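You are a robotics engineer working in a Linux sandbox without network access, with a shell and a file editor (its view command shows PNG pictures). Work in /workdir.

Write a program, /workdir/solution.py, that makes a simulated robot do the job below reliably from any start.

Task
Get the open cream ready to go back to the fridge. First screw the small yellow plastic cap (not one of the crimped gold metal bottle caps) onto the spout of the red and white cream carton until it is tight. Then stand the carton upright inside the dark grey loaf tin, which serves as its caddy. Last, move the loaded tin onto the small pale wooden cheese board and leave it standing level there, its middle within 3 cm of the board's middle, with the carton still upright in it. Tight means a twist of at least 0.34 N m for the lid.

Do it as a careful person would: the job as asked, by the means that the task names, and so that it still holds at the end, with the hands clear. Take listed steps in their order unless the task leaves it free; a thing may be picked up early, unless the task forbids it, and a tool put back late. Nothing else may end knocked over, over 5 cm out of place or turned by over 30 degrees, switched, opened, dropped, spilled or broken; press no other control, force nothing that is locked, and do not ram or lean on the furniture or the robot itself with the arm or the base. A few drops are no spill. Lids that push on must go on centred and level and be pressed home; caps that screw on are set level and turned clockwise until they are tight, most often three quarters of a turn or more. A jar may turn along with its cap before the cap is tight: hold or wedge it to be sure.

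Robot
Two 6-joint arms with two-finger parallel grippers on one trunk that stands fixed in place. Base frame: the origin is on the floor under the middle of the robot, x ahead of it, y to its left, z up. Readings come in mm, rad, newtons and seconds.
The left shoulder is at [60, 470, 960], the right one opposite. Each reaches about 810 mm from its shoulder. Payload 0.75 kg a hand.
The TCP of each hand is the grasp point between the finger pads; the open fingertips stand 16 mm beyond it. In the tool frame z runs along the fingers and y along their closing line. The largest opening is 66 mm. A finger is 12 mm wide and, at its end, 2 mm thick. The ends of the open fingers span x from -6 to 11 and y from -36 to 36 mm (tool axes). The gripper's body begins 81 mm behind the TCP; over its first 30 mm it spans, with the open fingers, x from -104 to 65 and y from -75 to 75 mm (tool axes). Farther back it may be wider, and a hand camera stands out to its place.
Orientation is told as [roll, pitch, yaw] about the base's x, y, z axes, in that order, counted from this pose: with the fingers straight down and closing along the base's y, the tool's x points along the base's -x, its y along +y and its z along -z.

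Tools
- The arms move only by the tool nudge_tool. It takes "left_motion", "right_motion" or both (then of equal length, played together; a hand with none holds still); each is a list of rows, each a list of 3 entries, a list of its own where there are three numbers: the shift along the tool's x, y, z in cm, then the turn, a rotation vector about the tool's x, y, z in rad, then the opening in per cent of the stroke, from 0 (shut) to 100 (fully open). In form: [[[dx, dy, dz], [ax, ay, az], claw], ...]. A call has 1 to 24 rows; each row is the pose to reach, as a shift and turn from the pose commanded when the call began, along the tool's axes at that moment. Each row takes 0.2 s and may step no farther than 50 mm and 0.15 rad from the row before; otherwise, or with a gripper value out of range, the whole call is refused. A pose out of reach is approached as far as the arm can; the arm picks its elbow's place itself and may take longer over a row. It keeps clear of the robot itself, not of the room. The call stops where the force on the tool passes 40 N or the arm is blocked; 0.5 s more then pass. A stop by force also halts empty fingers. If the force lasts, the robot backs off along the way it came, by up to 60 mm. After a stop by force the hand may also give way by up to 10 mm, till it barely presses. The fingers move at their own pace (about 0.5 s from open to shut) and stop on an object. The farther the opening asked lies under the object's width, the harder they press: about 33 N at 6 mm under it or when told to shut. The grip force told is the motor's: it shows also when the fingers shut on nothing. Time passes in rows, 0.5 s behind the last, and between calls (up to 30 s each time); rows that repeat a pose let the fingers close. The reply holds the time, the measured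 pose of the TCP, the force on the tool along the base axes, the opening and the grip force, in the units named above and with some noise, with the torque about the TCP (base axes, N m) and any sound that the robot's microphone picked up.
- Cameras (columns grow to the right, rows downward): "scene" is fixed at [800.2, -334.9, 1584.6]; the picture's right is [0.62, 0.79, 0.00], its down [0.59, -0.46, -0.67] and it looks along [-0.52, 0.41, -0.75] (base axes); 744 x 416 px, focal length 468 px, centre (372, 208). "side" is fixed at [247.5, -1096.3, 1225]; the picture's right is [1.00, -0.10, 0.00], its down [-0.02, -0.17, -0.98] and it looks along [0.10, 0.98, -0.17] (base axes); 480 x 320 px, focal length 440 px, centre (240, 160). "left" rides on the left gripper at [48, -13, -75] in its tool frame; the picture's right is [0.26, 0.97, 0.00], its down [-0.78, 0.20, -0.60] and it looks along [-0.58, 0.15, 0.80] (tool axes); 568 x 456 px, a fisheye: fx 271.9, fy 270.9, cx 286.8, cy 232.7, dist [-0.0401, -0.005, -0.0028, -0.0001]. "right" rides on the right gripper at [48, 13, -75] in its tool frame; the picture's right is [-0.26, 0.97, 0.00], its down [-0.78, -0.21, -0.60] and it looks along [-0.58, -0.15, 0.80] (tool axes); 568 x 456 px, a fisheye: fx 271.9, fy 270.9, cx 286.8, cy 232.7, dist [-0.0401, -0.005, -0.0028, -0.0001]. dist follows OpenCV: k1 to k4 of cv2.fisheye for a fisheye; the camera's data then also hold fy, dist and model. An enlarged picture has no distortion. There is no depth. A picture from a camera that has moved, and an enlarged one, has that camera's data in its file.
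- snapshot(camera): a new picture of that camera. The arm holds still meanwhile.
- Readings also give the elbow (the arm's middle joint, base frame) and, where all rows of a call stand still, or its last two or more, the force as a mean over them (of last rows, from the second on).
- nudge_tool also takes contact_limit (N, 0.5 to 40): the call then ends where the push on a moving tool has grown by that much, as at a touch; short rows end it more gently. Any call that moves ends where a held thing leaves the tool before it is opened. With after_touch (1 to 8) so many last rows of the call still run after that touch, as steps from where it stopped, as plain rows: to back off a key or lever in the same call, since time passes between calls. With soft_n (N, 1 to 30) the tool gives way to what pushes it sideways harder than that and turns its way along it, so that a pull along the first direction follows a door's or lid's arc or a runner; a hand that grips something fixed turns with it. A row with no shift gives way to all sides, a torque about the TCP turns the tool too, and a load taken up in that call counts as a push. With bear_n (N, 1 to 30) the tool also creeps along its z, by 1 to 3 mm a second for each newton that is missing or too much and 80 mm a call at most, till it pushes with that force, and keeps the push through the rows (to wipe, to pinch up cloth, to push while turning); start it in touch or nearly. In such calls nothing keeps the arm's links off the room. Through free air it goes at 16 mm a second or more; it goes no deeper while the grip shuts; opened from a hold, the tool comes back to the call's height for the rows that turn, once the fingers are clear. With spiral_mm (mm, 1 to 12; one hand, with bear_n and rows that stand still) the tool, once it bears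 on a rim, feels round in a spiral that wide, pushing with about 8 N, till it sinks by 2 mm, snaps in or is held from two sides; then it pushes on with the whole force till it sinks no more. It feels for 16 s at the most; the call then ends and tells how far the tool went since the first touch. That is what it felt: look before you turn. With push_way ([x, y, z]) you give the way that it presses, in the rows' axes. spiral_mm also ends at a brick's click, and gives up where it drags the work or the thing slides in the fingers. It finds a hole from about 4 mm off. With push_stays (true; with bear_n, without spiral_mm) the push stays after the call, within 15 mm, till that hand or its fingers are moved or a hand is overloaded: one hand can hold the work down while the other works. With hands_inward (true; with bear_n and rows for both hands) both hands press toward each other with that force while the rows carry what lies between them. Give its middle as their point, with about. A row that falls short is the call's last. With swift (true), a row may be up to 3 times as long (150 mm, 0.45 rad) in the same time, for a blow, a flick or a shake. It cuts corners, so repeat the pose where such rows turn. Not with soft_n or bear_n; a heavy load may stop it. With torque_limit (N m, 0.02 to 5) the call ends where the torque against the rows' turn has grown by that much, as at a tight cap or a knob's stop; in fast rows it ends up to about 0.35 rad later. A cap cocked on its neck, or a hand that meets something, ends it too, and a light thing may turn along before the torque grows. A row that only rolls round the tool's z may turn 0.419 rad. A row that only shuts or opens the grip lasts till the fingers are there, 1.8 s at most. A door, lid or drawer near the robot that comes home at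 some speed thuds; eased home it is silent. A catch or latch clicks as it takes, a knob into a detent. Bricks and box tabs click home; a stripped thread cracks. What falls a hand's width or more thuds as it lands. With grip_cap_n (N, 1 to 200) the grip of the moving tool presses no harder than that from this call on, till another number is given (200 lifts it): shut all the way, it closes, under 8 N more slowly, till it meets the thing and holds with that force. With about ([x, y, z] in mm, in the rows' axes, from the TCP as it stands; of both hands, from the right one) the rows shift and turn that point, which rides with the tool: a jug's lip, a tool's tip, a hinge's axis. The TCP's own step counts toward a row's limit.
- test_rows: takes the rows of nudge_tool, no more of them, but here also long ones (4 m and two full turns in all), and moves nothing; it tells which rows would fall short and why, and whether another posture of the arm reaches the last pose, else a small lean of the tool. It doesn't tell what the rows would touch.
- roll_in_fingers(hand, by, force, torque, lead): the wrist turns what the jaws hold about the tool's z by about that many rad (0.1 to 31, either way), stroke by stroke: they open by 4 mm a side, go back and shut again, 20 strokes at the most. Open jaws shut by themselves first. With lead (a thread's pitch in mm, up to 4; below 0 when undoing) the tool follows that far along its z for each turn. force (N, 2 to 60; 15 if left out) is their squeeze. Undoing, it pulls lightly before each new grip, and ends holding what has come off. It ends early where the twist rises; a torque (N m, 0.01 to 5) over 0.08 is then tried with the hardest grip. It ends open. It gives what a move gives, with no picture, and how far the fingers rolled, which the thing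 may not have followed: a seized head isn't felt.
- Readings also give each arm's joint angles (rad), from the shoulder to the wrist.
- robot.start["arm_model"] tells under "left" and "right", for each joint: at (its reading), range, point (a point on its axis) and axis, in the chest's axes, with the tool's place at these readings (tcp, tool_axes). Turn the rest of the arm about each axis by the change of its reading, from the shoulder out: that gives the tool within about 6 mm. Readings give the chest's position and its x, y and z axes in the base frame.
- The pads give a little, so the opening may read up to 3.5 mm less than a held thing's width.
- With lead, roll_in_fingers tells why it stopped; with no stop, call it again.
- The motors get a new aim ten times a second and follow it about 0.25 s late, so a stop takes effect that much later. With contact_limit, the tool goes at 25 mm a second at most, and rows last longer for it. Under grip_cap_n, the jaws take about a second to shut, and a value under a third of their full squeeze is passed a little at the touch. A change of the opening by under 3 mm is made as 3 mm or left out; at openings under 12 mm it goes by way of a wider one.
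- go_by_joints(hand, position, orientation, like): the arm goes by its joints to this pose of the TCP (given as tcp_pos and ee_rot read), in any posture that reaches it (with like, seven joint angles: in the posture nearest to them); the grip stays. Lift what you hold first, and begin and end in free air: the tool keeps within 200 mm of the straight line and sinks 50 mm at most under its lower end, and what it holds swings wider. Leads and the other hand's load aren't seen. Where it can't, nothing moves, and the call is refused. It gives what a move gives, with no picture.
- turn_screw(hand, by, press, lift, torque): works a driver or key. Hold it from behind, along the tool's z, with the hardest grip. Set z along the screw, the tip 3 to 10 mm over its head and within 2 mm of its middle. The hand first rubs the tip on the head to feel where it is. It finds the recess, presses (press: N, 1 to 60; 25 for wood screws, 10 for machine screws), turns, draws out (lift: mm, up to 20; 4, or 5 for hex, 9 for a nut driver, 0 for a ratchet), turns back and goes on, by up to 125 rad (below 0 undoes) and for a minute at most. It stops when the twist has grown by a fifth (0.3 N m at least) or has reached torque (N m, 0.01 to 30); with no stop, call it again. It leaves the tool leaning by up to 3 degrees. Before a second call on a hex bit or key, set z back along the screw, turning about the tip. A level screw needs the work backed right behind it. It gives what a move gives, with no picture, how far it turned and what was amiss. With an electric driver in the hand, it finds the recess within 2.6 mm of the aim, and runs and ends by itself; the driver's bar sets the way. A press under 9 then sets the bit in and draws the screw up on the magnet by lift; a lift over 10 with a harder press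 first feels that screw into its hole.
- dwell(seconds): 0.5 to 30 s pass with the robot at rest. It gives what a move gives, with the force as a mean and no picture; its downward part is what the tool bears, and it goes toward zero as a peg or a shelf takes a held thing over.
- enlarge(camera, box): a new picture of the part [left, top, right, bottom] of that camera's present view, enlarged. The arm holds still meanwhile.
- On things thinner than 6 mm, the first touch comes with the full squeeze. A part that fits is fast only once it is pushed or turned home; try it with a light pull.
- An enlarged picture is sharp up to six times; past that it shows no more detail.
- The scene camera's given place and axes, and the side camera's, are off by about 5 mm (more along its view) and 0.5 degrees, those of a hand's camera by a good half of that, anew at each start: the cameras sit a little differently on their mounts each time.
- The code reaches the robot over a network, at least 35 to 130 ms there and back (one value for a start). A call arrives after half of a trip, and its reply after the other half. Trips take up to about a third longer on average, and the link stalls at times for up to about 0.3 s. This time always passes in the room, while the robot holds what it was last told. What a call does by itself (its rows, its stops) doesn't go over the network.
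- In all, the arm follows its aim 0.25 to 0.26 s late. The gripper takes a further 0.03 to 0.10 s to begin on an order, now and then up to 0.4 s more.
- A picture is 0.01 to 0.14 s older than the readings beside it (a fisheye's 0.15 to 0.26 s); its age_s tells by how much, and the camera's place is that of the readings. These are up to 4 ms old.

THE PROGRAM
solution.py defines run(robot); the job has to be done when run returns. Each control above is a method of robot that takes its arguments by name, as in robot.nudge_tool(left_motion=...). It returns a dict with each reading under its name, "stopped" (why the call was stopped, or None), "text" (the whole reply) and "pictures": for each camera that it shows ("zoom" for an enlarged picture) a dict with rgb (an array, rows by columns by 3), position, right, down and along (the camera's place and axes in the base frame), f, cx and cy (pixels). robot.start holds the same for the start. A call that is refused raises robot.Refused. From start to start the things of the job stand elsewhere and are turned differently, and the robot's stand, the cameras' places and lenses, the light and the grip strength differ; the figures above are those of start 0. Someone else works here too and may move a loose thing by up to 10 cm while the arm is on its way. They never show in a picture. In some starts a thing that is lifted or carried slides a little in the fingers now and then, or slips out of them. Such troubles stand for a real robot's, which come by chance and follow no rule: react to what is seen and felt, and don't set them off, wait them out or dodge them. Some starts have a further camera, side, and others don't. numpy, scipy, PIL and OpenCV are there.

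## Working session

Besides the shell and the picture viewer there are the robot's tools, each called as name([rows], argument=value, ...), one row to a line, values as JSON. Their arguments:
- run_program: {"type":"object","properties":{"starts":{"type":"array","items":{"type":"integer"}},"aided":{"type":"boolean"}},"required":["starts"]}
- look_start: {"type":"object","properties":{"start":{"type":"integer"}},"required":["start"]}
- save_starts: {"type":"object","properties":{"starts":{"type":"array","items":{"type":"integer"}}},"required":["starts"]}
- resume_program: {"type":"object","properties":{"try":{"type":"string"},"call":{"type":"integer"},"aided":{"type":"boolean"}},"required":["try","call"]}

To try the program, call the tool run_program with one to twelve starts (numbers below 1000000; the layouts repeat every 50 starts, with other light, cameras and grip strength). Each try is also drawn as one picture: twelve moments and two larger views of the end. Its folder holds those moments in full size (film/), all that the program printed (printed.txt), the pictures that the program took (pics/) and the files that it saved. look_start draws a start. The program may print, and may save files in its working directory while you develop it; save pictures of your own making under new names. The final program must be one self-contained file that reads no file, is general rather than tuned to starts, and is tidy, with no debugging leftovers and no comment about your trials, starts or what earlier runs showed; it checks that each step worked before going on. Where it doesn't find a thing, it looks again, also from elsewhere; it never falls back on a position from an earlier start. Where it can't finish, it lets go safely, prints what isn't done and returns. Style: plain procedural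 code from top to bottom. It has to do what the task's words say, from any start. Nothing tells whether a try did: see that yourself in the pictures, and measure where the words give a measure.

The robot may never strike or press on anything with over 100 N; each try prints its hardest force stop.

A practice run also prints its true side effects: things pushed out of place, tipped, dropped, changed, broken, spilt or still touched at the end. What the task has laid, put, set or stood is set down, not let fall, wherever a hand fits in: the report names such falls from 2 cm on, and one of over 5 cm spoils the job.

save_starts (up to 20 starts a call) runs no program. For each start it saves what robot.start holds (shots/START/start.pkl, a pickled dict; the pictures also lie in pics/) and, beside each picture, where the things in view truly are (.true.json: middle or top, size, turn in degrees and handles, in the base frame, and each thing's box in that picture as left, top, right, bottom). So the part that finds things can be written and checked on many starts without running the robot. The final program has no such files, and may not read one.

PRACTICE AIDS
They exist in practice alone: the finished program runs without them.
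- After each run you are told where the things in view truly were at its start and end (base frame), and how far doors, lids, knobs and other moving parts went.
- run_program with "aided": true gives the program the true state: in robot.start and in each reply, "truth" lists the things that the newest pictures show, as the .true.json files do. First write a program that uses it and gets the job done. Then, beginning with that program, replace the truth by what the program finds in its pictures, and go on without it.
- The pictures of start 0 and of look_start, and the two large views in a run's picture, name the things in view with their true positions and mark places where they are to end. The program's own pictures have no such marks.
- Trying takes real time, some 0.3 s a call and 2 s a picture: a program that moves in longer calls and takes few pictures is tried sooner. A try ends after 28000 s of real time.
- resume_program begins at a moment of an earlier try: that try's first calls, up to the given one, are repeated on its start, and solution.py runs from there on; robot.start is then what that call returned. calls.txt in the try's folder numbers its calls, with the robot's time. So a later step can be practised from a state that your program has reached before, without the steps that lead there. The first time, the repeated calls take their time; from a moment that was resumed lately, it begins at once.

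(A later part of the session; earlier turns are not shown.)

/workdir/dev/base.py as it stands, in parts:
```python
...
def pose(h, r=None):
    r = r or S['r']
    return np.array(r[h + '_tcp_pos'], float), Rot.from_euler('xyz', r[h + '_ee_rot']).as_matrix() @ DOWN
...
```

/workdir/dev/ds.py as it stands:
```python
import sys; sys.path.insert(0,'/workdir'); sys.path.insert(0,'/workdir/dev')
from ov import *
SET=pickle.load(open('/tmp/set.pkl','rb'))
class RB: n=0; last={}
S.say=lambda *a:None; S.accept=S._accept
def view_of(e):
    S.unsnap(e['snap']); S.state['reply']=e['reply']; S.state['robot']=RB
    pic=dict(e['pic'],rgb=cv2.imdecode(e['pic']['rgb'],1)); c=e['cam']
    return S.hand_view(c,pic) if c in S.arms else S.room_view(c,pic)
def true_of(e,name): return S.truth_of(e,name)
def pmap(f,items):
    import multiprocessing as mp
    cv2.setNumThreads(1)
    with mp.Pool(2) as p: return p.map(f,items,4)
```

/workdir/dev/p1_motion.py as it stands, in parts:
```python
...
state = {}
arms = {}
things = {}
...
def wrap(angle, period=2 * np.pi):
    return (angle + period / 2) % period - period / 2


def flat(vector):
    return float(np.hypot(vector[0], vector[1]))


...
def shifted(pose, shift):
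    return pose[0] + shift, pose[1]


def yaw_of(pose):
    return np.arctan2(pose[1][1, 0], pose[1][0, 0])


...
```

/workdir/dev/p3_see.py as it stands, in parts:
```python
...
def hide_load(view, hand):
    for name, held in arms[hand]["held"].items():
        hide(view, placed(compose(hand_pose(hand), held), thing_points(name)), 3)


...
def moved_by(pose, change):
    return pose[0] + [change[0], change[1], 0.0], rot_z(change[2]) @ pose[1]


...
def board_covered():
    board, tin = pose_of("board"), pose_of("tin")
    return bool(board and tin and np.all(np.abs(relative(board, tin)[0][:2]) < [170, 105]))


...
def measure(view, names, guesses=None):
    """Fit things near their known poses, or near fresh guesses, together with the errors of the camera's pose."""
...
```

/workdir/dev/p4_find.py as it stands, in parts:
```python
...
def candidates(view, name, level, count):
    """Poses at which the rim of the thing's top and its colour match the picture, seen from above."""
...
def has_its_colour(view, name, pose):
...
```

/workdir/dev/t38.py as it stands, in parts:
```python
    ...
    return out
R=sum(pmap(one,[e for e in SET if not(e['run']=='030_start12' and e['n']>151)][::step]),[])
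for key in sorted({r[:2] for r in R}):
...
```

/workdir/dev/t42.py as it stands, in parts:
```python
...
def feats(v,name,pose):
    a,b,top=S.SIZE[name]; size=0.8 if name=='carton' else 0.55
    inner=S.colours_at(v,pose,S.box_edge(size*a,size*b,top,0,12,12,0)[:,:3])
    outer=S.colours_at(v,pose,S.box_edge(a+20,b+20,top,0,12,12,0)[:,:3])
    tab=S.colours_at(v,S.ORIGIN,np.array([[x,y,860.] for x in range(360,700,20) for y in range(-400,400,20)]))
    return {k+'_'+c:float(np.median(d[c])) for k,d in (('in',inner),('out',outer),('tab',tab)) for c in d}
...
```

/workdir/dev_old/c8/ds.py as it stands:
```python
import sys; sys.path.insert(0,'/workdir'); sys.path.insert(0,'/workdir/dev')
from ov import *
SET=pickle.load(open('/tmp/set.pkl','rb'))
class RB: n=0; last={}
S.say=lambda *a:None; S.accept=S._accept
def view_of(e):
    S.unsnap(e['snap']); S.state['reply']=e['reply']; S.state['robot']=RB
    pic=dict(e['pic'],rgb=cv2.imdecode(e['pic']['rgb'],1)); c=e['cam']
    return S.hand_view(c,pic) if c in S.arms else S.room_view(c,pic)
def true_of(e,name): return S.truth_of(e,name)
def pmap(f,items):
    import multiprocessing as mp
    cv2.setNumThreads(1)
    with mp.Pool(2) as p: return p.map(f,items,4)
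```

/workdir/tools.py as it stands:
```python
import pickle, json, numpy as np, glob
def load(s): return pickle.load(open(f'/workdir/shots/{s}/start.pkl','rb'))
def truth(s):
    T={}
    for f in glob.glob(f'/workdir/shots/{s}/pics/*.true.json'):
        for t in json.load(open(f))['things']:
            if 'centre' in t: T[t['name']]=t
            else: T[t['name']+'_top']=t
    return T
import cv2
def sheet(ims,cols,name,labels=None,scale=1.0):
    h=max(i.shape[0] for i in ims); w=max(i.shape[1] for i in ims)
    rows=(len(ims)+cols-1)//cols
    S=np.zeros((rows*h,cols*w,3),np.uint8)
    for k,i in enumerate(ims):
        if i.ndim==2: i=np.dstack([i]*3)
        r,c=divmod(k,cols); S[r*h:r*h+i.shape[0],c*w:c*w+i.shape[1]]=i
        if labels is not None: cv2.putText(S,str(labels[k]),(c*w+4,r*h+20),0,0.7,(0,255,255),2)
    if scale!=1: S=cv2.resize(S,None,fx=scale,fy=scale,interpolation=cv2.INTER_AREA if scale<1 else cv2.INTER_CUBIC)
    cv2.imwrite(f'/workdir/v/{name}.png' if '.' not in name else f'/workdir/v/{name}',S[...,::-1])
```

```bash
cd /workdir/dev; cat > t44.py <<'EOF'
"candidate database from run pictures"
from ds import *
from t42 import feats
def one(e):
    v=view_of(e); out=[]
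    if e['cam'] in S.arms:
        for h in S.arms: S.hide_load(v,h)
    cam='zoom' if e['zoom'] else 'hand' if e['cam'] in S.arms else e['cam']
    if cam=='side' or S.board_covered(): return []
    for name in ('tin','board','carton','cap'):
        if any(name in a['held'] for a in S.arms.values()) or name=='cap' and S.state['cap']!='off': continue
        t=true_of(e,name); known=S.things[name]['pose']
        t=np.array(t['centre'][:2]) if t else known[0][:2] if known else None
        if name=='carton' and known and known[0][2]>861: continue
        S.state['lost'].add(name)
        for match,(p,R) in S.candidates(v,name,860.,4):
            if match<0.25: continue
            r=S.measure(v,[name],{name:(p,R)}); pose=S.moved_by((p,R),r['change'][S.things[name]['slots']])
            if r['score'][name]<0.25: continue
            out.append(dict(tag=(cam,e['run'][1:].replace('start',''),e['n']),name=name,p=pose[0][:2],match=match,score=r['score'][name],col=bool(S.has_its_colour(v,name,(p,R))),err=S.flat(pose[0][:2]-t) if t is not None else None,**feats(v,name,(p,R))))
    return out
sel=[e for k,e in enumerate(SET) if not(e['run']=='030_start12' and e['n']>151) and (e['n']<16 or k%3==0 or e['zoom'])]
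print(len(sel)); R=sum(pmap(one,sel),[]); pickle.dump(R,open('/tmp/cand_run.pkl','wb')); print(len(R))
EOF
time python3 t44.py 2>&1 | tail -3; python3 t43.py /tmp/cand_run.pkl 2>/dev/null | grep -v "    grey\|    light\|    yellow\|    red\|dlight out"
```

```text
Still running in the background as job /tmp/bash_jobs.1000/189751ebcec6 (pid 6413).
```

```bash
cat /tmp/bash_jobs.1000/189751ebcec6/stdout
```

```text
numpy/_core/_methods.py:144: RuntimeWarning: invalid value encountered in divide
  ret = ret.dtype.type(ret / rcount)
4506
== cap hand true pics 158 accepted 131
    score       [0.5  0.51 0.59 0.72 0.85 0.89 0.89]
    match       [0.25 0.28 0.47 0.7  0.91 0.95 0.95]
    dlight tab  [-1.07 -0.91 -0.5   0.01  0.24  0.31  0.65]
    dgrey tab   [-1.06 -1.   -0.79 -0.2   0.12  0.29  0.35]
    dred tab    [-0.27 -0.24 -0.21 -0.04  0.05  0.11  0.18]
    dyel tab    [-0.03  0.02  0.11  0.41  0.77  0.94  1.06]
   false over thr 0
== cap scene true pics 59 accepted 57
    score       [0.55 0.7  0.74 0.83 0.88 0.91 0.92]
    match       [0.48 0.52 0.55 0.75 0.88 0.89 0.89]
    dlight tab  [-0.04 -0.03  0.03  0.09  0.16  0.21  0.21]
    dgrey tab   [-0.43 -0.4  -0.3  -0.06  0.06  0.11  0.11]
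    dred tab    [-0.23 -0.23 -0.2  -0.13 -0.08 -0.04 -0.02]
    dyel tab    [0.1  0.13 0.19 0.35 0.61 0.66 0.71]
   FALSE ('30_17', 1) [431. 203.] None m 0.75 s 0.90 dl 0.20 dlo 0.10 dg 0.10 dr -0.18 dy 0.27
   FALSE ('30_55', 1) [426. 193.] 33 m 0.60 s 0.90 dl 0.04 dlo 0.04 dg -0.12 dr -0.09 dy 0.30
   FALSE ('30_55', 1) [426. 193.] 33 m 0.79 s 0.88 dl 0.17 dlo 0.16 dg -0.13 dr -0.17 dy 0.51
   FALSE ('36_102', 1) [410. 240.] 35 m 0.60 s 0.83 dl 0.09 dlo 0.21 dg -0.11 dr -0.10 dy 0.29
   FALSE ('34_116', 1) [418. 314.] None m 0.63 s 0.81 dl 0.05 dlo 0.09 dg -0.03 dr -0.08 dy 0.22
   FALSE ('36_116', 1) [418. 314.] None m 0.63 s 0.81 dl 0.05 dlo 0.09 dg -0.03 dr -0.08 dy 0.22
   FALSE ('36_102', 1) [410. 239.] 34 m 0.81 s 0.80 dl 0.02 dlo 0.06 dg -0.30 dr -0.11 dy 0.61
   FALSE ('36_167', 1) [428. 206.] None m 0.86 s 0.77 dl 0.18 dlo 0.17 dg -0.13 dr -0.15 dy 0.42
   false over thr 9
== cap zoom true pics 1 accepted 1
    score       [0.78 0.78 0.78 0.78 0.78 0.78 0.78]
    match       [0.75 0.75 0.75 0.75 0.75 0.75 0.75]
    dlight tab  [0.05 0.05 0.05 0.05 0.05 0.05 0.05]
    dgrey tab   [0.02 0.02 0.02 0.02 0.02 0.02 0.02]
    dred tab    [-0.19 -0.19 -0.19 -0.19 -0.19 -0.19 -0.19]
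    dyel tab    [0.39 0.39 0.39 0.39 0.39 0.39 0.39]
   false over thr 0
== carton hand true pics 165 accepted 159
    score       [0.3  0.34 0.4  0.5  0.59 0.62 0.71]
    match       [0.25 0.28 0.36 0.6  0.79 0.89 0.93]
    dlight tab  [-1.06 -0.81 -0.46 -0.32 -0.17 -0.03  0.01]
    dgrey tab   [-1.09 -1.   -0.87 -0.58 -0.25 -0.    0.09]
    dred tab    [-0.01  0.06  0.34  0.69  0.97  1.04  1.1 ]
    dyel tab    [-1.15 -1.1  -1.05 -0.75 -0.43 -0.06 -0.04]
   FALSE ('33_64', 5) [ 501. -199.] 294 m 0.32 s 0.49 dl -0.10 dlo -0.15 dg -0.26 dr 0.14 dy -0.05
   FALSE ('30_51', 8) [425.  13.] 78 m 0.34 s 0.40 dl -0.41 dlo -0.49 dg -0.11 dr 0.09 dy 0.05
   FALSE ('36_114', 5) [ 501. -196.] 291 m 0.30 s 0.38 dl -0.06 dlo -0.17 dg -0.21 dr 0.13 dy -0.04
   FALSE ('34_100', 8) [449.  83.] 64 m 0.33 s 0.35 dl -0.51 dlo -0.62 dg -0.25 dr 0.19 dy -0.07
   FALSE ('30_16', 5) [486. 244.] 50 m 0.30 s 0.35 dl -0.08 dlo -0.11 dg -0.01 dr 0.11 dy -0.15
   FALSE ('30_60', 5) [370. 141.] 35 m 0.28 s 0.34 dl -0.36 dlo -0.29 dg -0.50 dr 0.59 dy -0.67
   FALSE ('30_13', 5) [385. 102.] 53 m 0.33 s 0.33 dl -0.14 dlo -0.10 dg -0.30 dr 0.17 dy -0.08
   FALSE ('33_51', 8) [417.  25.] 79 m 0.34 s 0.33 dl -0.40 dlo -0.48 dg -0.10 dr 0.08 dy 0.04
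   false over thr 4
== carton scene true pics 72 accepted 72
    score       [0.32 0.33 0.42 0.51 0.59 0.6  0.62]
    match       [0.29 0.32 0.34 0.75 0.87 0.9  0.91]
    dlight tab  [-1.01 -0.49 -0.44 -0.33 -0.25 -0.17 -0.05]
    dgrey tab   [-0.97 -0.93 -0.77 -0.52 -0.3  -0.09  0.08]
    dred tab    [0.05 0.16 0.39 0.63 0.86 1.02 1.06]
    dyel tab    [-1.16 -1.11 -0.96 -0.71 -0.49 -0.06  0.07]
   FALSE ('34_116', 1) [514. 316.] 33 m 0.85 s 0.57 dl -0.36 dlo -0.35 dg -0.62 dr 0.69 dy -0.71
   FALSE ('36_116', 1) [514. 316.] 33 m 0.85 s 0.57 dl -0.36 dlo -0.35 dg -0.62 dr 0.69 dy -0.71
   FALSE ('34_119', 1) [585.  18.] 41 m 0.31 s 0.37 dl -0.09 dlo 0.03 dg -0.12 dr 0.13 dy 0.04
   FALSE ('33_57', 1) [335. 197.] 35 m 0.43 s 0.35 dl -0.67 dlo 0.51 dg -0.41 dr 0.41 dy -0.39
   FALSE ('30_58', 1) [473.  25.] 48 m 0.47 s 0.35 dl -0.41 dlo -0.01 dg -0.40 dr 0.19 dy 0.07
   FALSE ('34_108', 1) [ 526. -268.] 301 m 0.30 s 0.34 dl -0.02 dlo -0.15 dg -0.01 dr -0.00 dy 0.08
   FALSE ('30_58', 1) [550.  20.] 33 m 0.33 s 0.33 dl -0.22 dlo -0.07 dg -0.10 dr 0.09 dy 0.00
   FALSE ('36_111', 1) [674.  55.] 338 m 0.34 s 0.32 dl -0.02 dlo 0.02 dg -0.06 dr 0.05 dy -0.02
   false over thr 3
== carton zoom true pics 1 accepted 1
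    score       [0.46 0.46 0.46 0.46 0.46 0.46 0.46]
    match       [0.66 0.66 0.66 0.66 0.66 0.66 0.66]
    dlight tab  [-0.25 -0.25 -0.25 -0.25 -0.25 -0.25 -0.25]
    dgrey tab   [-0.26 -0.26 -0.26 -0.26 -0.26 -0.26 -0.26]
    dred tab    [0.47 0.47 0.47 0.47 0.47 0.47 0.47]
    dyel tab    [-0.71 -0.71 -0.71 -0.71 -0.71 -0.71 -0.71]
   false over thr 0
== tin hand true pics 73 accepted 63
    score       [0.45 0.46 0.52 0.65 0.76 0.78 0.84]
    match       [0.27 0.32 0.35 0.43 0.67 0.84 0.91]
    dlight tab  [-1.26 -1.23 -0.98 -0.73 -0.3  -0.16 -0.02]
    dgrey tab   [-0.01  0.01  0.03  0.18  0.33  0.37  0.38]
    dred tab    [-0.17 -0.16 -0.14 -0.05  0.01  0.02  0.06]
    dyel tab    [-0.14 -0.12 -0.08 -0.05 -0.01  0.    0.04]
   FALSE ('33_12', 85) [ 348. -193.] 70 m 0.26 s 0.57 dl -0.68 dlo -0.05 dg 0.03 dr -0.00 dy -0.04
   FALSE ('33_57', 65) [501.   1.] 208 m 0.32 s 0.51 dl 0.10 dlo 0.09 dg 0.16 dr -0.08 dy -0.00
   FALSE ('33_57', 44) [502.   0.] 208 m 0.27 s 0.51 dl 0.12 dlo 0.13 dg 0.19 dr -0.11 dy 0.03
   FALSE ('34_110', 94) [ 368. -129.] 62 m 0.38 s 0.51 dl -0.57 dlo -0.07 dg 0.22 dr -0.02 dy -0.03
   FALSE ('33_59', 5) [ 438. -214.] 336 m 0.50 s 0.49 dl 0.09 dlo 0.08 dg 0.11 dr -0.05 dy 0.02
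   FALSE ('34_110', 47) [510.  38.] 178 m 0.35 s 0.47 dl 0.21 dlo 0.20 dg 0.03 dr -0.02 dy 0.05
   FALSE ('33_12', 5) [ 456. -256.] 172 m 0.44 s 0.46 dl 0.11 dlo 0.18 dg 0.08 dr -0.07 dy 0.02
   FALSE ('33_65', 5) [553. 341.] 465 m 0.54 s 0.45 dl 0.12 dlo 0.26 dg 0.27 dr -0.06 dy -0.15
   false over thr 4
== tin scene true pics 104 accepted 104
    score       [0.45 0.48 0.57 0.66 0.75 0.82 0.85]
    match       [0.44 0.48 0.55 0.68 0.91 0.96 0.97]
    dlight tab  [-1.29 -0.96 -0.78 -0.61 -0.53 -0.48 -0.43]
    dgrey tab   [0.13 0.15 0.16 0.32 0.38 0.41 0.41]
    dred tab    [-0.18 -0.18 -0.16 -0.12 -0.    0.    0.  ]
    dyel tab    [-0.15 -0.15 -0.15 -0.06 -0.04 -0.03 -0.03]
   FALSE ('30_18', 1) [ 333. -170.] 46 m 0.63 s 0.67 dl -0.86 dlo -0.54 dg 0.35 dr -0.15 dy -0.05
   FALSE ('36_101', 1) [ 373. -175.] 34 m 0.59 s 0.59 dl -0.64 dlo 0.31 dg 0.26 dr -0.09 dy -0.08
   FALSE ('30_13', 1) [ 350. -148.] 44 m 0.73 s 0.55 dl -0.70 dlo -0.54 dg 0.33 dr -0.13 dy -0.05
   FALSE ('36_112', 1) [516.  25.] 225 m 0.67 s 0.53 dl 0.15 dlo 0.26 dg 0.26 dr -0.16 dy 0.04
   false over thr 4
== tin zoom true pics 1 accepted 1
    score       [0.67 0.67 0.67 0.67 0.67 0.67 0.67]
    match       [0.63 0.63 0.63 0.63 0.63 0.63 0.63]
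    dlight tab  [-0.66 -0.66 -0.66 -0.66 -0.66 -0.66 -0.66]
    dgrey tab   [0.27 0.27 0.27 0.27 0.27 0.27 0.27]
    dred tab    [-0.09 -0.09 -0.09 -0.09 -0.09 -0.09 -0.09]
    dyel tab    [-0.09 -0.09 -0.09 -0.09 -0.09 -0.09 -0.09]
   false over thr 0
== board hand true pics 201 accepted 152
    score       [0.43 0.45 0.48 0.61 0.75 0.79 0.9 ]
    match       [0.26 0.27 0.36 0.52 0.73 0.85 0.94]
    dlight tab  [0.01 0.09 0.13 0.18 0.26 0.39 0.79]
    dgrey tab   [-0.06 -0.01  0.1   0.22  0.29  0.33  0.37]
    dred tab    [-0.25 -0.23 -0.2  -0.15 -0.08 -0.03 -0.  ]
    dyel tab    [-0.16 -0.1  -0.04  0.13  0.19  0.22  0.24]
   FALSE ('33_63', 89) [464. -56.] 48 m 0.26 s 0.76 dl 0.25 dlo 0.58 dg 0.11 dr -0.12 dy 0.14
   FALSE ('33_63', 89) [464. -56.] 48 m 0.26 s 0.76 dl 0.25 dlo 0.58 dg 0.11 dr -0.12 dy 0.14
   FALSE ('30_60', 64) [497. -35.] 45 m 0.32 s 0.71 dl 0.03 dlo 0.17 dg 0.22 dr -0.06 dy -0.04
   FALSE ('30_13', 43) [460. -44.] 59 m 0.33 s 0.69 dl 0.11 dlo 0.30 dg 0.16 dr -0.11 dy 0.04
   FALSE ('33_63', 50) [462. -49.] 55 m 0.31 s 0.69 dl 0.17 dlo 0.33 dg 0.28 dr -0.11 dy 0.01
   FALSE ('33_63', 50) [463. -49.] 54 m 0.31 s 0.69 dl 0.16 dlo 0.29 dg 0.26 dr -0.11 dy 0.03
   FALSE ('30_13', 43) [459. -44.] 60 m 0.29 s 0.69 dl 0.13 dlo 0.36 dg 0.18 dr -0.11 dy 0.02
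   FALSE ('34_116', 100) [ 355. -419.] 483 m 0.27 s 0.68 dl 0.00 dlo 0.10 dg -0.01 dr -0.01 dy 0.04
   false over thr 79
== board scene true pics 165 accepted 154
    score       [0.43 0.43 0.51 0.63 0.71 0.78 0.8 ]
    match       [0.38 0.4  0.47 0.65 0.89 0.92 0.94]
    dlight tab  [0.08 0.12 0.15 0.19 0.25 0.3  0.32]
    dgrey tab   [-0.05 -0.    0.05  0.17  0.27  0.3   0.34]
    dred tab    [-0.24 -0.23 -0.22 -0.16 -0.1  -0.07 -0.04]
    dyel tab    [0.01 0.03 0.07 0.16 0.21 0.25 0.26]
   FALSE ('33_53', 1) [480.   3.] 45 m 0.53 s 0.62 dl 0.11 dlo 0.17 dg 0.14 dr -0.11 dy 0.03
   FALSE ('30_19', 28) [ 548. -210.] 71 m 0.54 s 0.57 dl 0.14 dlo 0.10 dg 0.21 dr -0.14 dy 0.08
   FALSE ('34_100', 1) [465. -39.] 60 m 0.44 s 0.57 dl 0.12 dlo 0.14 dg 0.11 dr -0.15 dy 0.18
   FALSE ('30_16', 82) [491.  32.] 34 m 0.51 s 0.57 dl 0.16 dlo 0.17 dg 0.09 dr -0.14 dy 0.19
   FALSE ('30_19', 13) [ 548. -209.] 69 m 0.54 s 0.56 dl 0.14 dlo 0.11 dg 0.22 dr -0.14 dy 0.08
   FALSE ('36_115', 1) [ 466. -363.] 329 m 0.46 s 0.55 dl 0.05 dlo 0.06 dg 0.08 dr -0.06 dy 0.05
   FALSE ('33_54', 1) [ 483. -120.] 43 m 0.55 s 0.55 dl 0.18 dlo 0.15 dg 0.16 dr -0.18 dy 0.20
   FALSE ('30_19', 48) [ 549. -213.] 73 m 0.52 s 0.55 dl 0.14 dlo 0.11 dg 0.21 dr -0.14 dy 0.08
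   false over thr 25
== board zoom true pics 4 accepted 4
    score       [0.43 0.46 0.54 0.72 0.74 0.75 0.75]
    match       [0.46 0.46 0.48 0.56 0.87 0.88 0.88]
    dlight tab  [0.17 0.17 0.17 0.19 0.2  0.2  0.2 ]
    dgrey tab   [0.21 0.21 0.21 0.24 0.29 0.3  0.31]
    dred tab    [-0.24 -0.24 -0.23 -0.2  -0.18 -0.18 -0.18]
    dyel tab    [0.14 0.14 0.15 0.15 0.17 0.17 0.17]
   FALSE ('36_116', 100) [559.  -4.] 50 m 0.34 s 0.47 dl 0.16 dlo 0.17 dg 0.16 dr -0.16 dy 0.13
   FALSE ('36_116', 97) [559.  -3.] 50 m 0.35 s 0.46 dl 0.16 dlo 0.22 dg 0.15 dr -0.15 dy 0.14
   false over thr 0
```

```bash
cd /workdir/dev; cat > t45.py <<'EOF'
"covered board: tracked score against the best other candidate"
from ds import *
def one(e):
    v=view_of(e)
    if not S.board_covered(): return None
    known=S.things['board']['pose']; t=true_of(e,'board')
    if t and S.flat(known[0][:2]-t['centre'][:2])>14: return None
    there=S.measure(v,['board'])['score']['board']; best=(0,0,0,0); 
    for match,(p,R) in S.candidates(v,'board',860.,4):
        if match>0.25 and S.has_its_colour(v,'board',(p,R)):
            r=S.measure(v,['board'],{'board':(p,R)}); pose=S.moved_by((p,R),r['change'][S.things['board']['slots']]); d=S.flat(pose[0]-known[0])
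            if d>14: best=max(best,(r['score']['board'],match,d,abs(np.degrees(S.wrap(S.yaw_of(pose)-S.yaw_of(known),np.pi)))))
    # as if it had been 70 mm elsewhere
    a=e['n']*2.4; S.things['board']['pose']=S.shifted(known,70*np.array([np.cos(a),np.sin(a),0])); wrong=S.measure(v,['board'])['score']['board']
    return (e['run'][1:].replace('start',''),e['n'],'Z' if e['zoom'] else 's',there,wrong,*best)
R=[r for r in pmap(one,[e for e in SET if e['cam']=='scene' and e['n']>60]) if r]
for k in 'Zs':
    r=[x for x in R if x[2]==k]; print(k,len(r),'there',np.percentile([x[3] for x in r],[0,10,50,90,100]),'at a wrong place',np.percentile([x[4] for x in r],[0,10,50,90,100]))
    for x in sorted(r,key=lambda x:-x[5])[:12]: print('  ',x[:3],np.array(x[3:]))
EOF
time python3 t45.py 2>&1 | grep -v Warn | tail -40
```

```text
Z 55 there [0.17 0.46 0.63 0.77 0.91] at a wrong place [0.02 0.03 0.07 0.18 0.34]
   ('36_168', 114, 'Z') [ 0.91  0.12  0.78  0.35 49.52 89.92]
   ('36_115', 102, 'Z') [ 0.72  0.2   0.68  0.33 49.58 89.97]
   ('36_115', 98, 'Z') [ 0.77  0.04  0.66  0.27 49.65 89.87]
   ('36_115', 106, 'Z') [ 0.76  0.1   0.66  0.29 49.56 89.99]
   ('36_111', 87, 'Z') [ 0.63  0.16  0.64  0.32 49.27 89.86]
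   ('36_115', 110, 'Z') [ 0.7   0.11  0.59  0.27 49.63 89.99]
   ('36_113', 102, 'Z') [ 0.87  0.12  0.56  0.33 49.2  89.84]
   ('36_101', 118, 'Z') [ 0.75  0.06  0.54  0.39 49.52 89.72]
   ('36_113', 104, 'Z') [ 0.8   0.07  0.49  0.37 49.27 89.99]
   ('36_167', 103, 'Z') [ 0.69  0.03  0.48  0.36 49.81 89.94]
   ('36_116', 105, 'Z') [ 0.77  0.03  0.48  0.28 49.87 89.99]
   ('36_102', 97, 'Z') [ 0.65  0.03  0.41  0.36 50.1  89.98]
s 231 there [0.02 0.22 0.49 0.68 0.74] at a wrong place [0.   0.02 0.08 0.19 0.53]
   ('33_61', 94, 's') [ 0.58  0.08  0.65  0.29 48.37 89.81]
   ('30_13', 106, 's') [ 0.65  0.23  0.56  0.35 52.91 89.88]
   ('34_118', 99, 's') [ 0.68  0.11  0.54  0.33 51.8  89.87]
   ('30_56', 118, 's') [ 0.65  0.05  0.53  0.4  50.54 89.79]
   ('34_105', 106, 's') [ 0.68  0.26  0.52  0.3  48.59 89.94]
   ('33_54', 138, 's') [ 0.69  0.17  0.51  0.27 49.12 89.85]
   ('33_61', 92, 's') [ 0.58  0.12  0.51  0.32 48.54 89.76]
   ('34_119', 119, 's') [ 0.48  0.15  0.5   0.33 54.86 88.47]
   ('33_51', 116, 's') [ 0.52  0.07  0.5   0.33 37.55  0.16]
   ('34_105', 104, 's') [ 0.68  0.05  0.5   0.33 48.66 89.99]
   ('33_12', 97, 's') [ 0.68  0.21  0.49  0.36 50.79 89.73]
   ('30_51', 196, 's') [ 0.53  0.03  0.49  0.32 36.93  0.13]
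real	2m57.529s
user	5m42.730s
sys	0m2.636s
```

```bash
cd /workdir/dev; cat > t46.py <<'EOF'
import pickle,sys,numpy as np,collections
R=pickle.load(open('/tmp/cand_start.pkl','rb'))+pickle.load(open('/tmp/cand_run.pkl','rb'))
FOUND={"cap": 0.55, "carton": 0.35, "tin": 0.5, "board": 0.48}
def d(x,c): return x['in_'+c]-x['tab_'+c]
RULES={'old':lambda x:x['col'],
 'new':lambda x:{'cap':x['col'],'carton':d(x,'red')>0.22,'tin':x['col'] and d(x,'light')<-0.1,'board':d(x,'light')>0.07 and d(x,'red')<-0.02}[x['name']],
 'new+m':lambda x:{'cap':x['col'] and d(x,'yellow')>0.05,'carton':d(x,'red')>0.3,'tin':x['col'] and d(x,'light')<-0.1 and x['match']>0.3,'board':d(x,'light')>0.07 and d(x,'red')<-0.02 and x['match']>0.36}[x['name']],
 'new+m2':lambda x:{'cap':x['col'] and d(x,'yellow')>0.15,'carton':d(x,'red')>0.3 and x['match']>0.3,'tin':d(x,'light')<-0.15 and d(x,'red')<0.1 and x['match']>0.3,'board':d(x,'light')>0.07 and d(x,'red')<-0.05 and x['match']>0.42}[x['name']]}
for name in FOUND:
  for cam in ('scene','hand'):
    by=collections.defaultdict(list)
    for x in R:
        if x['name']==name and (x['tag'][0]=='hand')==(cam=='hand'): by[x['tag']].append(x)
    for k,rule in RULES.items():
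        good=0; bad=[]; lurk=0
        for tag,xs in by.items():
            c=[x for x in xs if rule(x) and x['score']>FOUND[name]]
            lurk+=any(x['err'] is not None and x['err']>38 for x in c)
            if c:
                b=max(c,key=lambda x:x['match']+2*x['score'])
                if b['err'] is None or b['err']<38: good+=1
                else: bad.append((tag[1],tag[2],int(b['err']),round(b['match'],2),round(b['score'],2)))
        print(name,cam,k.ljust(6),'good',good,'lurking',lurk,'bad',len(bad),bad[:5] if k!='old' else '')
EOF
python3 t46.py
```

```text
cap scene old    good 144 lurking 1 bad 0 
cap scene new    good 144 lurking 1 bad 0 []
cap scene new+m  good 144 lurking 1 bad 0 []
cap scene new+m2 good 142 lurking 0 bad 0 []
cap hand old    good 131 lurking 0 bad 0 
cap hand new    good 131 lurking 0 bad 0 []
cap hand new+m  good 129 lurking 0 bad 0 []
cap hand new+m2 good 123 lurking 0 bad 0 []
carton scene old    good 174 lurking 4 bad 0 
carton scene new    good 173 lurking 0 bad 0 []
carton scene new+m  good 173 lurking 0 bad 0 []
carton scene new+m2 good 171 lurking 0 bad 0 []
carton hand old    good 159 lurking 4 bad 3 
carton hand new    good 156 lurking 0 bad 0 []
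carton hand new+m  good 155 lurking 0 bad 0 []
carton hand new+m2 good 155 lurking 0 bad 0 []
tin scene old    good 205 lurking 7 bad 1 
tin scene new    good 205 lurking 6 bad 0 []
tin scene new+m  good 205 lurking 6 bad 0 []
tin scene new+m2 good 205 lurking 6 bad 0 []
tin hand old    good 63 lurking 4 bad 3 
tin hand new    good 63 lurking 2 bad 1 [('33_12', 85, 70, 0.26, 0.57)]
tin hand new+m  good 62 lurking 1 bad 0 []
tin hand new+m2 good 62 lurking 1 bad 0 []
board scene old    good 248 lurking 34 bad 2 
board scene new    good 248 lurking 31 bad 2 [(306, 0, 38, 0.88, 0.52), (310, 0, 235, 0.52, 0.49)]
board scene new+m  good 248 lurking 29 bad 2 [(306, 0, 38, 0.88, 0.52), (310, 0, 235, 0.52, 0.49)]
board scene new+m2 good 248 lurking 29 bad 2 [(306, 0, 38, 0.88, 0.52), (310, 0, 235, 0.52, 0.49)]
board hand old    good 150 lurking 58 bad 26 
board hand new    good 148 lurking 46 bad 20 [('30_12', 30, 42, 0.3, 0.6), ('30_12', 48, 43, 0.3, 0.63), ('30_55', 8, 50, 0.49, 0.59), ('30_56', 5, 217, 0.43, 0.48), ('33_12', 30, 42, 0.3, 0.6)]
board hand new+m  good 137 lurking 16 bad 4 [('30_55', 8, 50, 0.49, 0.59), ('30_56', 5, 217, 0.43, 0.48), ('34_105', 84, 240, 0.44, 0.55), ('34_118', 43, 68, 0.4, 0.48)]
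board hand new+m2 good 112 lurking 10 bad 3 [('30_55', 8, 50, 0.49, 0.59), ('30_56', 5, 217, 0.43, 0.48), ('34_105', 84, 240, 0.44, 0.55)]
```

```bash
cd /workdir; grep -v "candidate\|TRUE" runs/036_start111/trace.txt | tail -22 | cut -c1-220; cat dev/p5_plan.py | sed -n 1,140p
```

```text
[140 #82] over [ 331.3 -167.5  957.6] r p [ 332.  -169.2  956.7] F [-1.8 -2.8 -8.1] M [-0.36, 0.68, -0.07] o 4.00 g 32.90 q5 136.10 
[140 #83]   seen scene board [526.1 -78.7] 90 q0.58 e[ 1.1 -0.7]
[142 #84] over [ 361.2 -150.1  957.6] r p [ 359.  -148.2  957.6] F [ -6.8  -5.8 -10.7] M [-0.13, 0.24, -0.01] o 4.00 g 32.90 q5 134.36 
[142 #85]   seen scene board [526.1 -78.7] 90 q0.53 e[ 1.1 -0.7]
[144 #86] over [ 388.5 -129.6  957.6] r p [ 389.4 -129.6  956.4] F [ 0.5  0.7 -6.7] M [-0.39, 0.71, -0.07] o 4.00 g 33.10 q5 132.29 
[144 #87]   seen scene+ board [ 491.5 -113.8] 0 q0.64 e[-33.5 -35.8]
[148 #88] over [ 397.5 -139.8  957.6] r p [ 397.1 -138.4  956.1] F [ 3.9  3.1 -4.3] M [-0.42, 0.61, 0.08] o 4.00 g 33.00 q5 109.96 
[151 #90] over [ 408.1 -148.   957.6] r p [ 406.4 -147.4  956.8] F [ -4.9  -4.4 -10.5] M [-0.12, 0.17, -0.04] o 4.00 g 33.10 q5 90.13 
[155 #92] over [ 420.1 -155.7  957.6] r p [ 419.6 -153.7  959.1] F [-0.1  0.6 -6.2] M [-0.51, 0.35, 0.09] o 4.00 g 33.10 q5 72.80 
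[158 #94] over [ 436.  -160.8  957.6] r p [ 436.1 -160.   957.9] F [ 1.4  0.  -5.6] M [-0.4, 0.5, 0.17] o 4.00 g 33.10 q5 57.92 
[162 #96] over [ 454.6 -165.2  957.6] r p [ 454.5 -165.2  958. ] F [-8.1 -5.5 -9.5] M [-0.51, -0.09, 0.05] o 4.00 g 33.20 q5 45.62 
[166 #98] over [ 474.6 -168.2  957.6] r p [ 475.4 -168.1  956.7] F [-13.5  -7.  -10.6] M [-0.41, -0.4, -0.1] o 4.00 g 32.80 q5 34.32 
[169 #100] over [ 490.3 -168.3  957.6] r p [ 489.5 -167.3  957.4] F [-0.2 -0.6 -7. ] M [-0.41, 0.05, 0.12] o 4.00 g 33.50 q5 27.41 
[172 #102] low r p [ 492.5 -167.8  950. ] F [22.2 11.5 -1. ] M [-0.37, 0.24, 0.14] o 4.00 g 33.00 q5 26.60 
[174 #103] down [ 490.3 -168.3  935.6] goal [ 491.5 -113.8  885. ] r p [ 494.4 -173.5  935.9] F [12.6  3.9  9. ] M [-0.23, 0.58, 0.09] o 4.00 g 32.60 q5 25.78 
[175 #104] let go r p [ 494.5 -173.5  935.5] F [7.7 3.5 5.4] M [-0.15, 0.27, 0.11] o 34.00 g 0.00 q5 25.50 
[175 #104] TROUBLE the right hand cannot reach [ 516. -194. 1010.]
[182 #108]   seen scene+ carton [ 438.6 -130. ] 90 q0.56 e[-1.4  0. ] tin [ 497.4 -119.5] 180 q0.69 e[ 0.4 -0.5]
[182 #109]   seen scene tin [ 497.3 -119.6] 180 q0.67 e[ 0.3 -0.6] carton [ 438.  -129.5] 90 q0.70 e[-2.   0.5]
[182 #110]   seen scene+ carton [ 438.2 -129.8] 90 q0.57 e[-1.8  0.2] tin [ 497.3 -119.5] 180 q0.67 e[ 0.3 -0.5]
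[182 #111]   seen scene tin [ 497.3 -119.8] 180 q0.68 e[ 0.3 -0.8] carton [ 437.8 -129.4] 89 q0.70 e[-2.2  0.6]
[182 #111] REAL {'snapshot': 70, 'nudge_tool': 540, 'enlarge': 16} cpu 22.92


# ---------------------------------------------------------------- room for the hands

OTHER = {"left": "right", "right": "left"}
MIRROR = {"left": 1.0, "right": -1.0}


def distance_to(points, name, pose):
    local = (points - pose[0]) @ pose[1]
    nearest = np.inf
    for box in np.array(BOXES[name], float):
        beyond = np.abs(local - box.mean(1)) - (box[:, 1] - box[:, 0]) / 2
        nearest = min(nearest, np.min(np.linalg.norm(np.maximum(beyond, 0), axis=1) + np.minimum(beyond.max(1), 0)))
    return nearest


def obstacles(hand, *left_out):
    """The poses of all that this hand must keep clear of."""
    poses = {name: pose_of(name) for name in things if pose_of(name) and name not in arms[hand]["held"]}
    poses["hand"] = hand_pose(OTHER[hand])
    return without(poses, *left_out)


def without(poses, *names):
    return {name: pose for name, pose in poses.items() if name not in names}


def room(points, poses):
    return min([distance_to(points, name, pose) for name, pose in poses.items()] + [200.0])


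def grasp_room(tool, width, name, poses):
    """The least gap around a hand at a grasp; the fingers may touch the thing that they take."""
    body = placed(tool, HAND_BODY)
    return min(room(body, poses), room(placed(tool, finger_points(width)), without(poses, name)), body[:, 2].min() - TABLE)


def ease_of(hand, *tools):
    """How far the arm is from its limits, and from being stretched, at the worst of these poses.

    Stretched, it reads its own friction as a large force and stops."""
    joints = np.array([joints_for(hand, *tool) for tool in tools])
    return min(slack(joints), 0.45 * (joints[:, 2].min() - 0.68))


def tool_for(pose, held):
    """The hand's pose that puts a thing, held at this pose in the hand, at a pose in the room."""
    return compose(pose, relative(held, ORIGIN))


def backed_off(tool, distance):
    return shifted(tool, -distance * tool[1][:, 2])


def route(hand, goal, width=0.0, margin=12.0):
    """Poses that lead to a goal and keep the hand and its load clear of all known things; None if there are none."""
    start, poses = hand_pose(hand), obstacles(hand)
    points = np.vstack([HAND_BODY, finger_points(max(opening(hand), width)),
                        *(placed(held, thing_points(name)) for name, held in arms[hand]["held"].items())])
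    least = min(margin, room(placed(start, points), poses) - 2, room(placed(goal, points), poses) - 2)
    floor = min(TABLE + margin, placed(start, points)[:, 2].min() - 2, placed(goal, points)[:, 2].min() - 2)

    def over(pose, z, back):
        inward = rot_z(bearing(hand, pose[0]))[:, 0]
        return at_height(pose[0], max(z, pose[0][2])) - back * inward, pose[1]

    def upright(pose):
        return pose[0], rot_about(np.cross(pose[1][:, 2], -UP) * 0.8) @ pose[1]

    ways = [[goal]]
    middle, across = (start[0] + goal[0]) / 2, np.cross(UP, goal[0] - start[0]) / (flat(goal[0] - start[0]) + 1e-9)
    for aside in (40, -40, 80, -80):
        if (middle + aside * across)[0] > min(start[0][0], goal[0][0]):
            ways += [[(middle + aside * across, R), goal] for R in (start[1], goal[1])]
    for z in np.minimum(max(start[0][2], goal[0][2]) + np.array([0, 18, 40, 70, 100, 140, 190]), 1110):
        for back in (0,) if arms[hand]["load"] else (0, 60, 130):
            a, b = over(start, z, back), over(goal, z, back)
            ways += [[b, goal], [a, goal], [a, b, goal]]
            if arms[hand]["load"] is None and z > 1000:
                ways += [[a, upright(a), upright(b), b, goal]]
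    options, bent = [], min(1.1, joints_for(hand, *start)[2], joints_for(hand, *goal)[2]) - 0.08
    for way in ways:
        path = plan(hand, start, way, 25.0, 0.15 * (len(way) == 1 and slack(joints_for(hand, *goal)) < 0))
        if path is not None:
            swept = np.vstack([placed(true_pose(hand, q), points) for q in path])
            if swept[:, 2].min() >= floor and room(swept, poses) >= least:
                options.append((min(q[2] for q in path), way))
                if options[-1][0] > bent:
                    break
    return best_of(options)[1]


def go(hand, *poses, **options):
    """Make a short move; after a stop try once more, as the joints' friction alone may read as too much force."""
    for way in (poses, poses[-1:]):
        stopped = move(hand, *way, **options)
        check_hold(hand)
        if not stopped:
            return
    raise Trouble(f"the {hand} hand was stopped: {stopped}")


def travel(hand, goal, width=None, pace=35.0):
    """Go to a pose around all known things, with whatever the hand holds."""
    for slower in (1.0, 0.6, 0.4):
        way = route(hand, goal, width or 0.0)
        if way is None:
            raise Trouble(f"the {hand} hand has no free way to {np.round(goal[0])}")
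        stopped = move(hand, *way, width=width, pace=slower * pace)
        check_hold(hand)
        if not stopped:
            return
    raise Trouble(f"the {hand} hand was stopped: {stopped}")


# ---------------------------------------------------------------- grasps

CAP_WIDTH, TIN_WIDTH = 42.0, 34.0
OVER_RIM = TIN_HEIGHT + 16


def cap_grasp(pose, heading, lean=0.0):
    R = pointing(heading, lean)
    return pose[0] + (1.0 + 4 * np.cos(lean) + 7 * np.sin(lean)) * UP - R @ [0.5, 0, 12], R


def carton_grasp(pose, heading, lean, roll):
    R = pointing(heading, lean, roll)
    return pose[0] + 90 * UP - R @ [2, 0, 6], R


def hold_grasp(pose, heading):
    """From the side, camera on top, shallow enough to leave the spout to the other hand."""
    return pose[0] + 90 * UP - 18 * rot_z(heading)[:, 0], pointing(heading, 1.2, np.pi)


def tin_grasp(pose, hand, side, along, lean):
    """Astride a long wall, sloping with it and leaning along it, with the camera on the inner side."""
    R = pose[1] @ rot_about([-TIN_SLOPE * side, 0, 0]) @ pointing(0.0, lean, np.pi * (side * MIRROR[hand] < 0))
```

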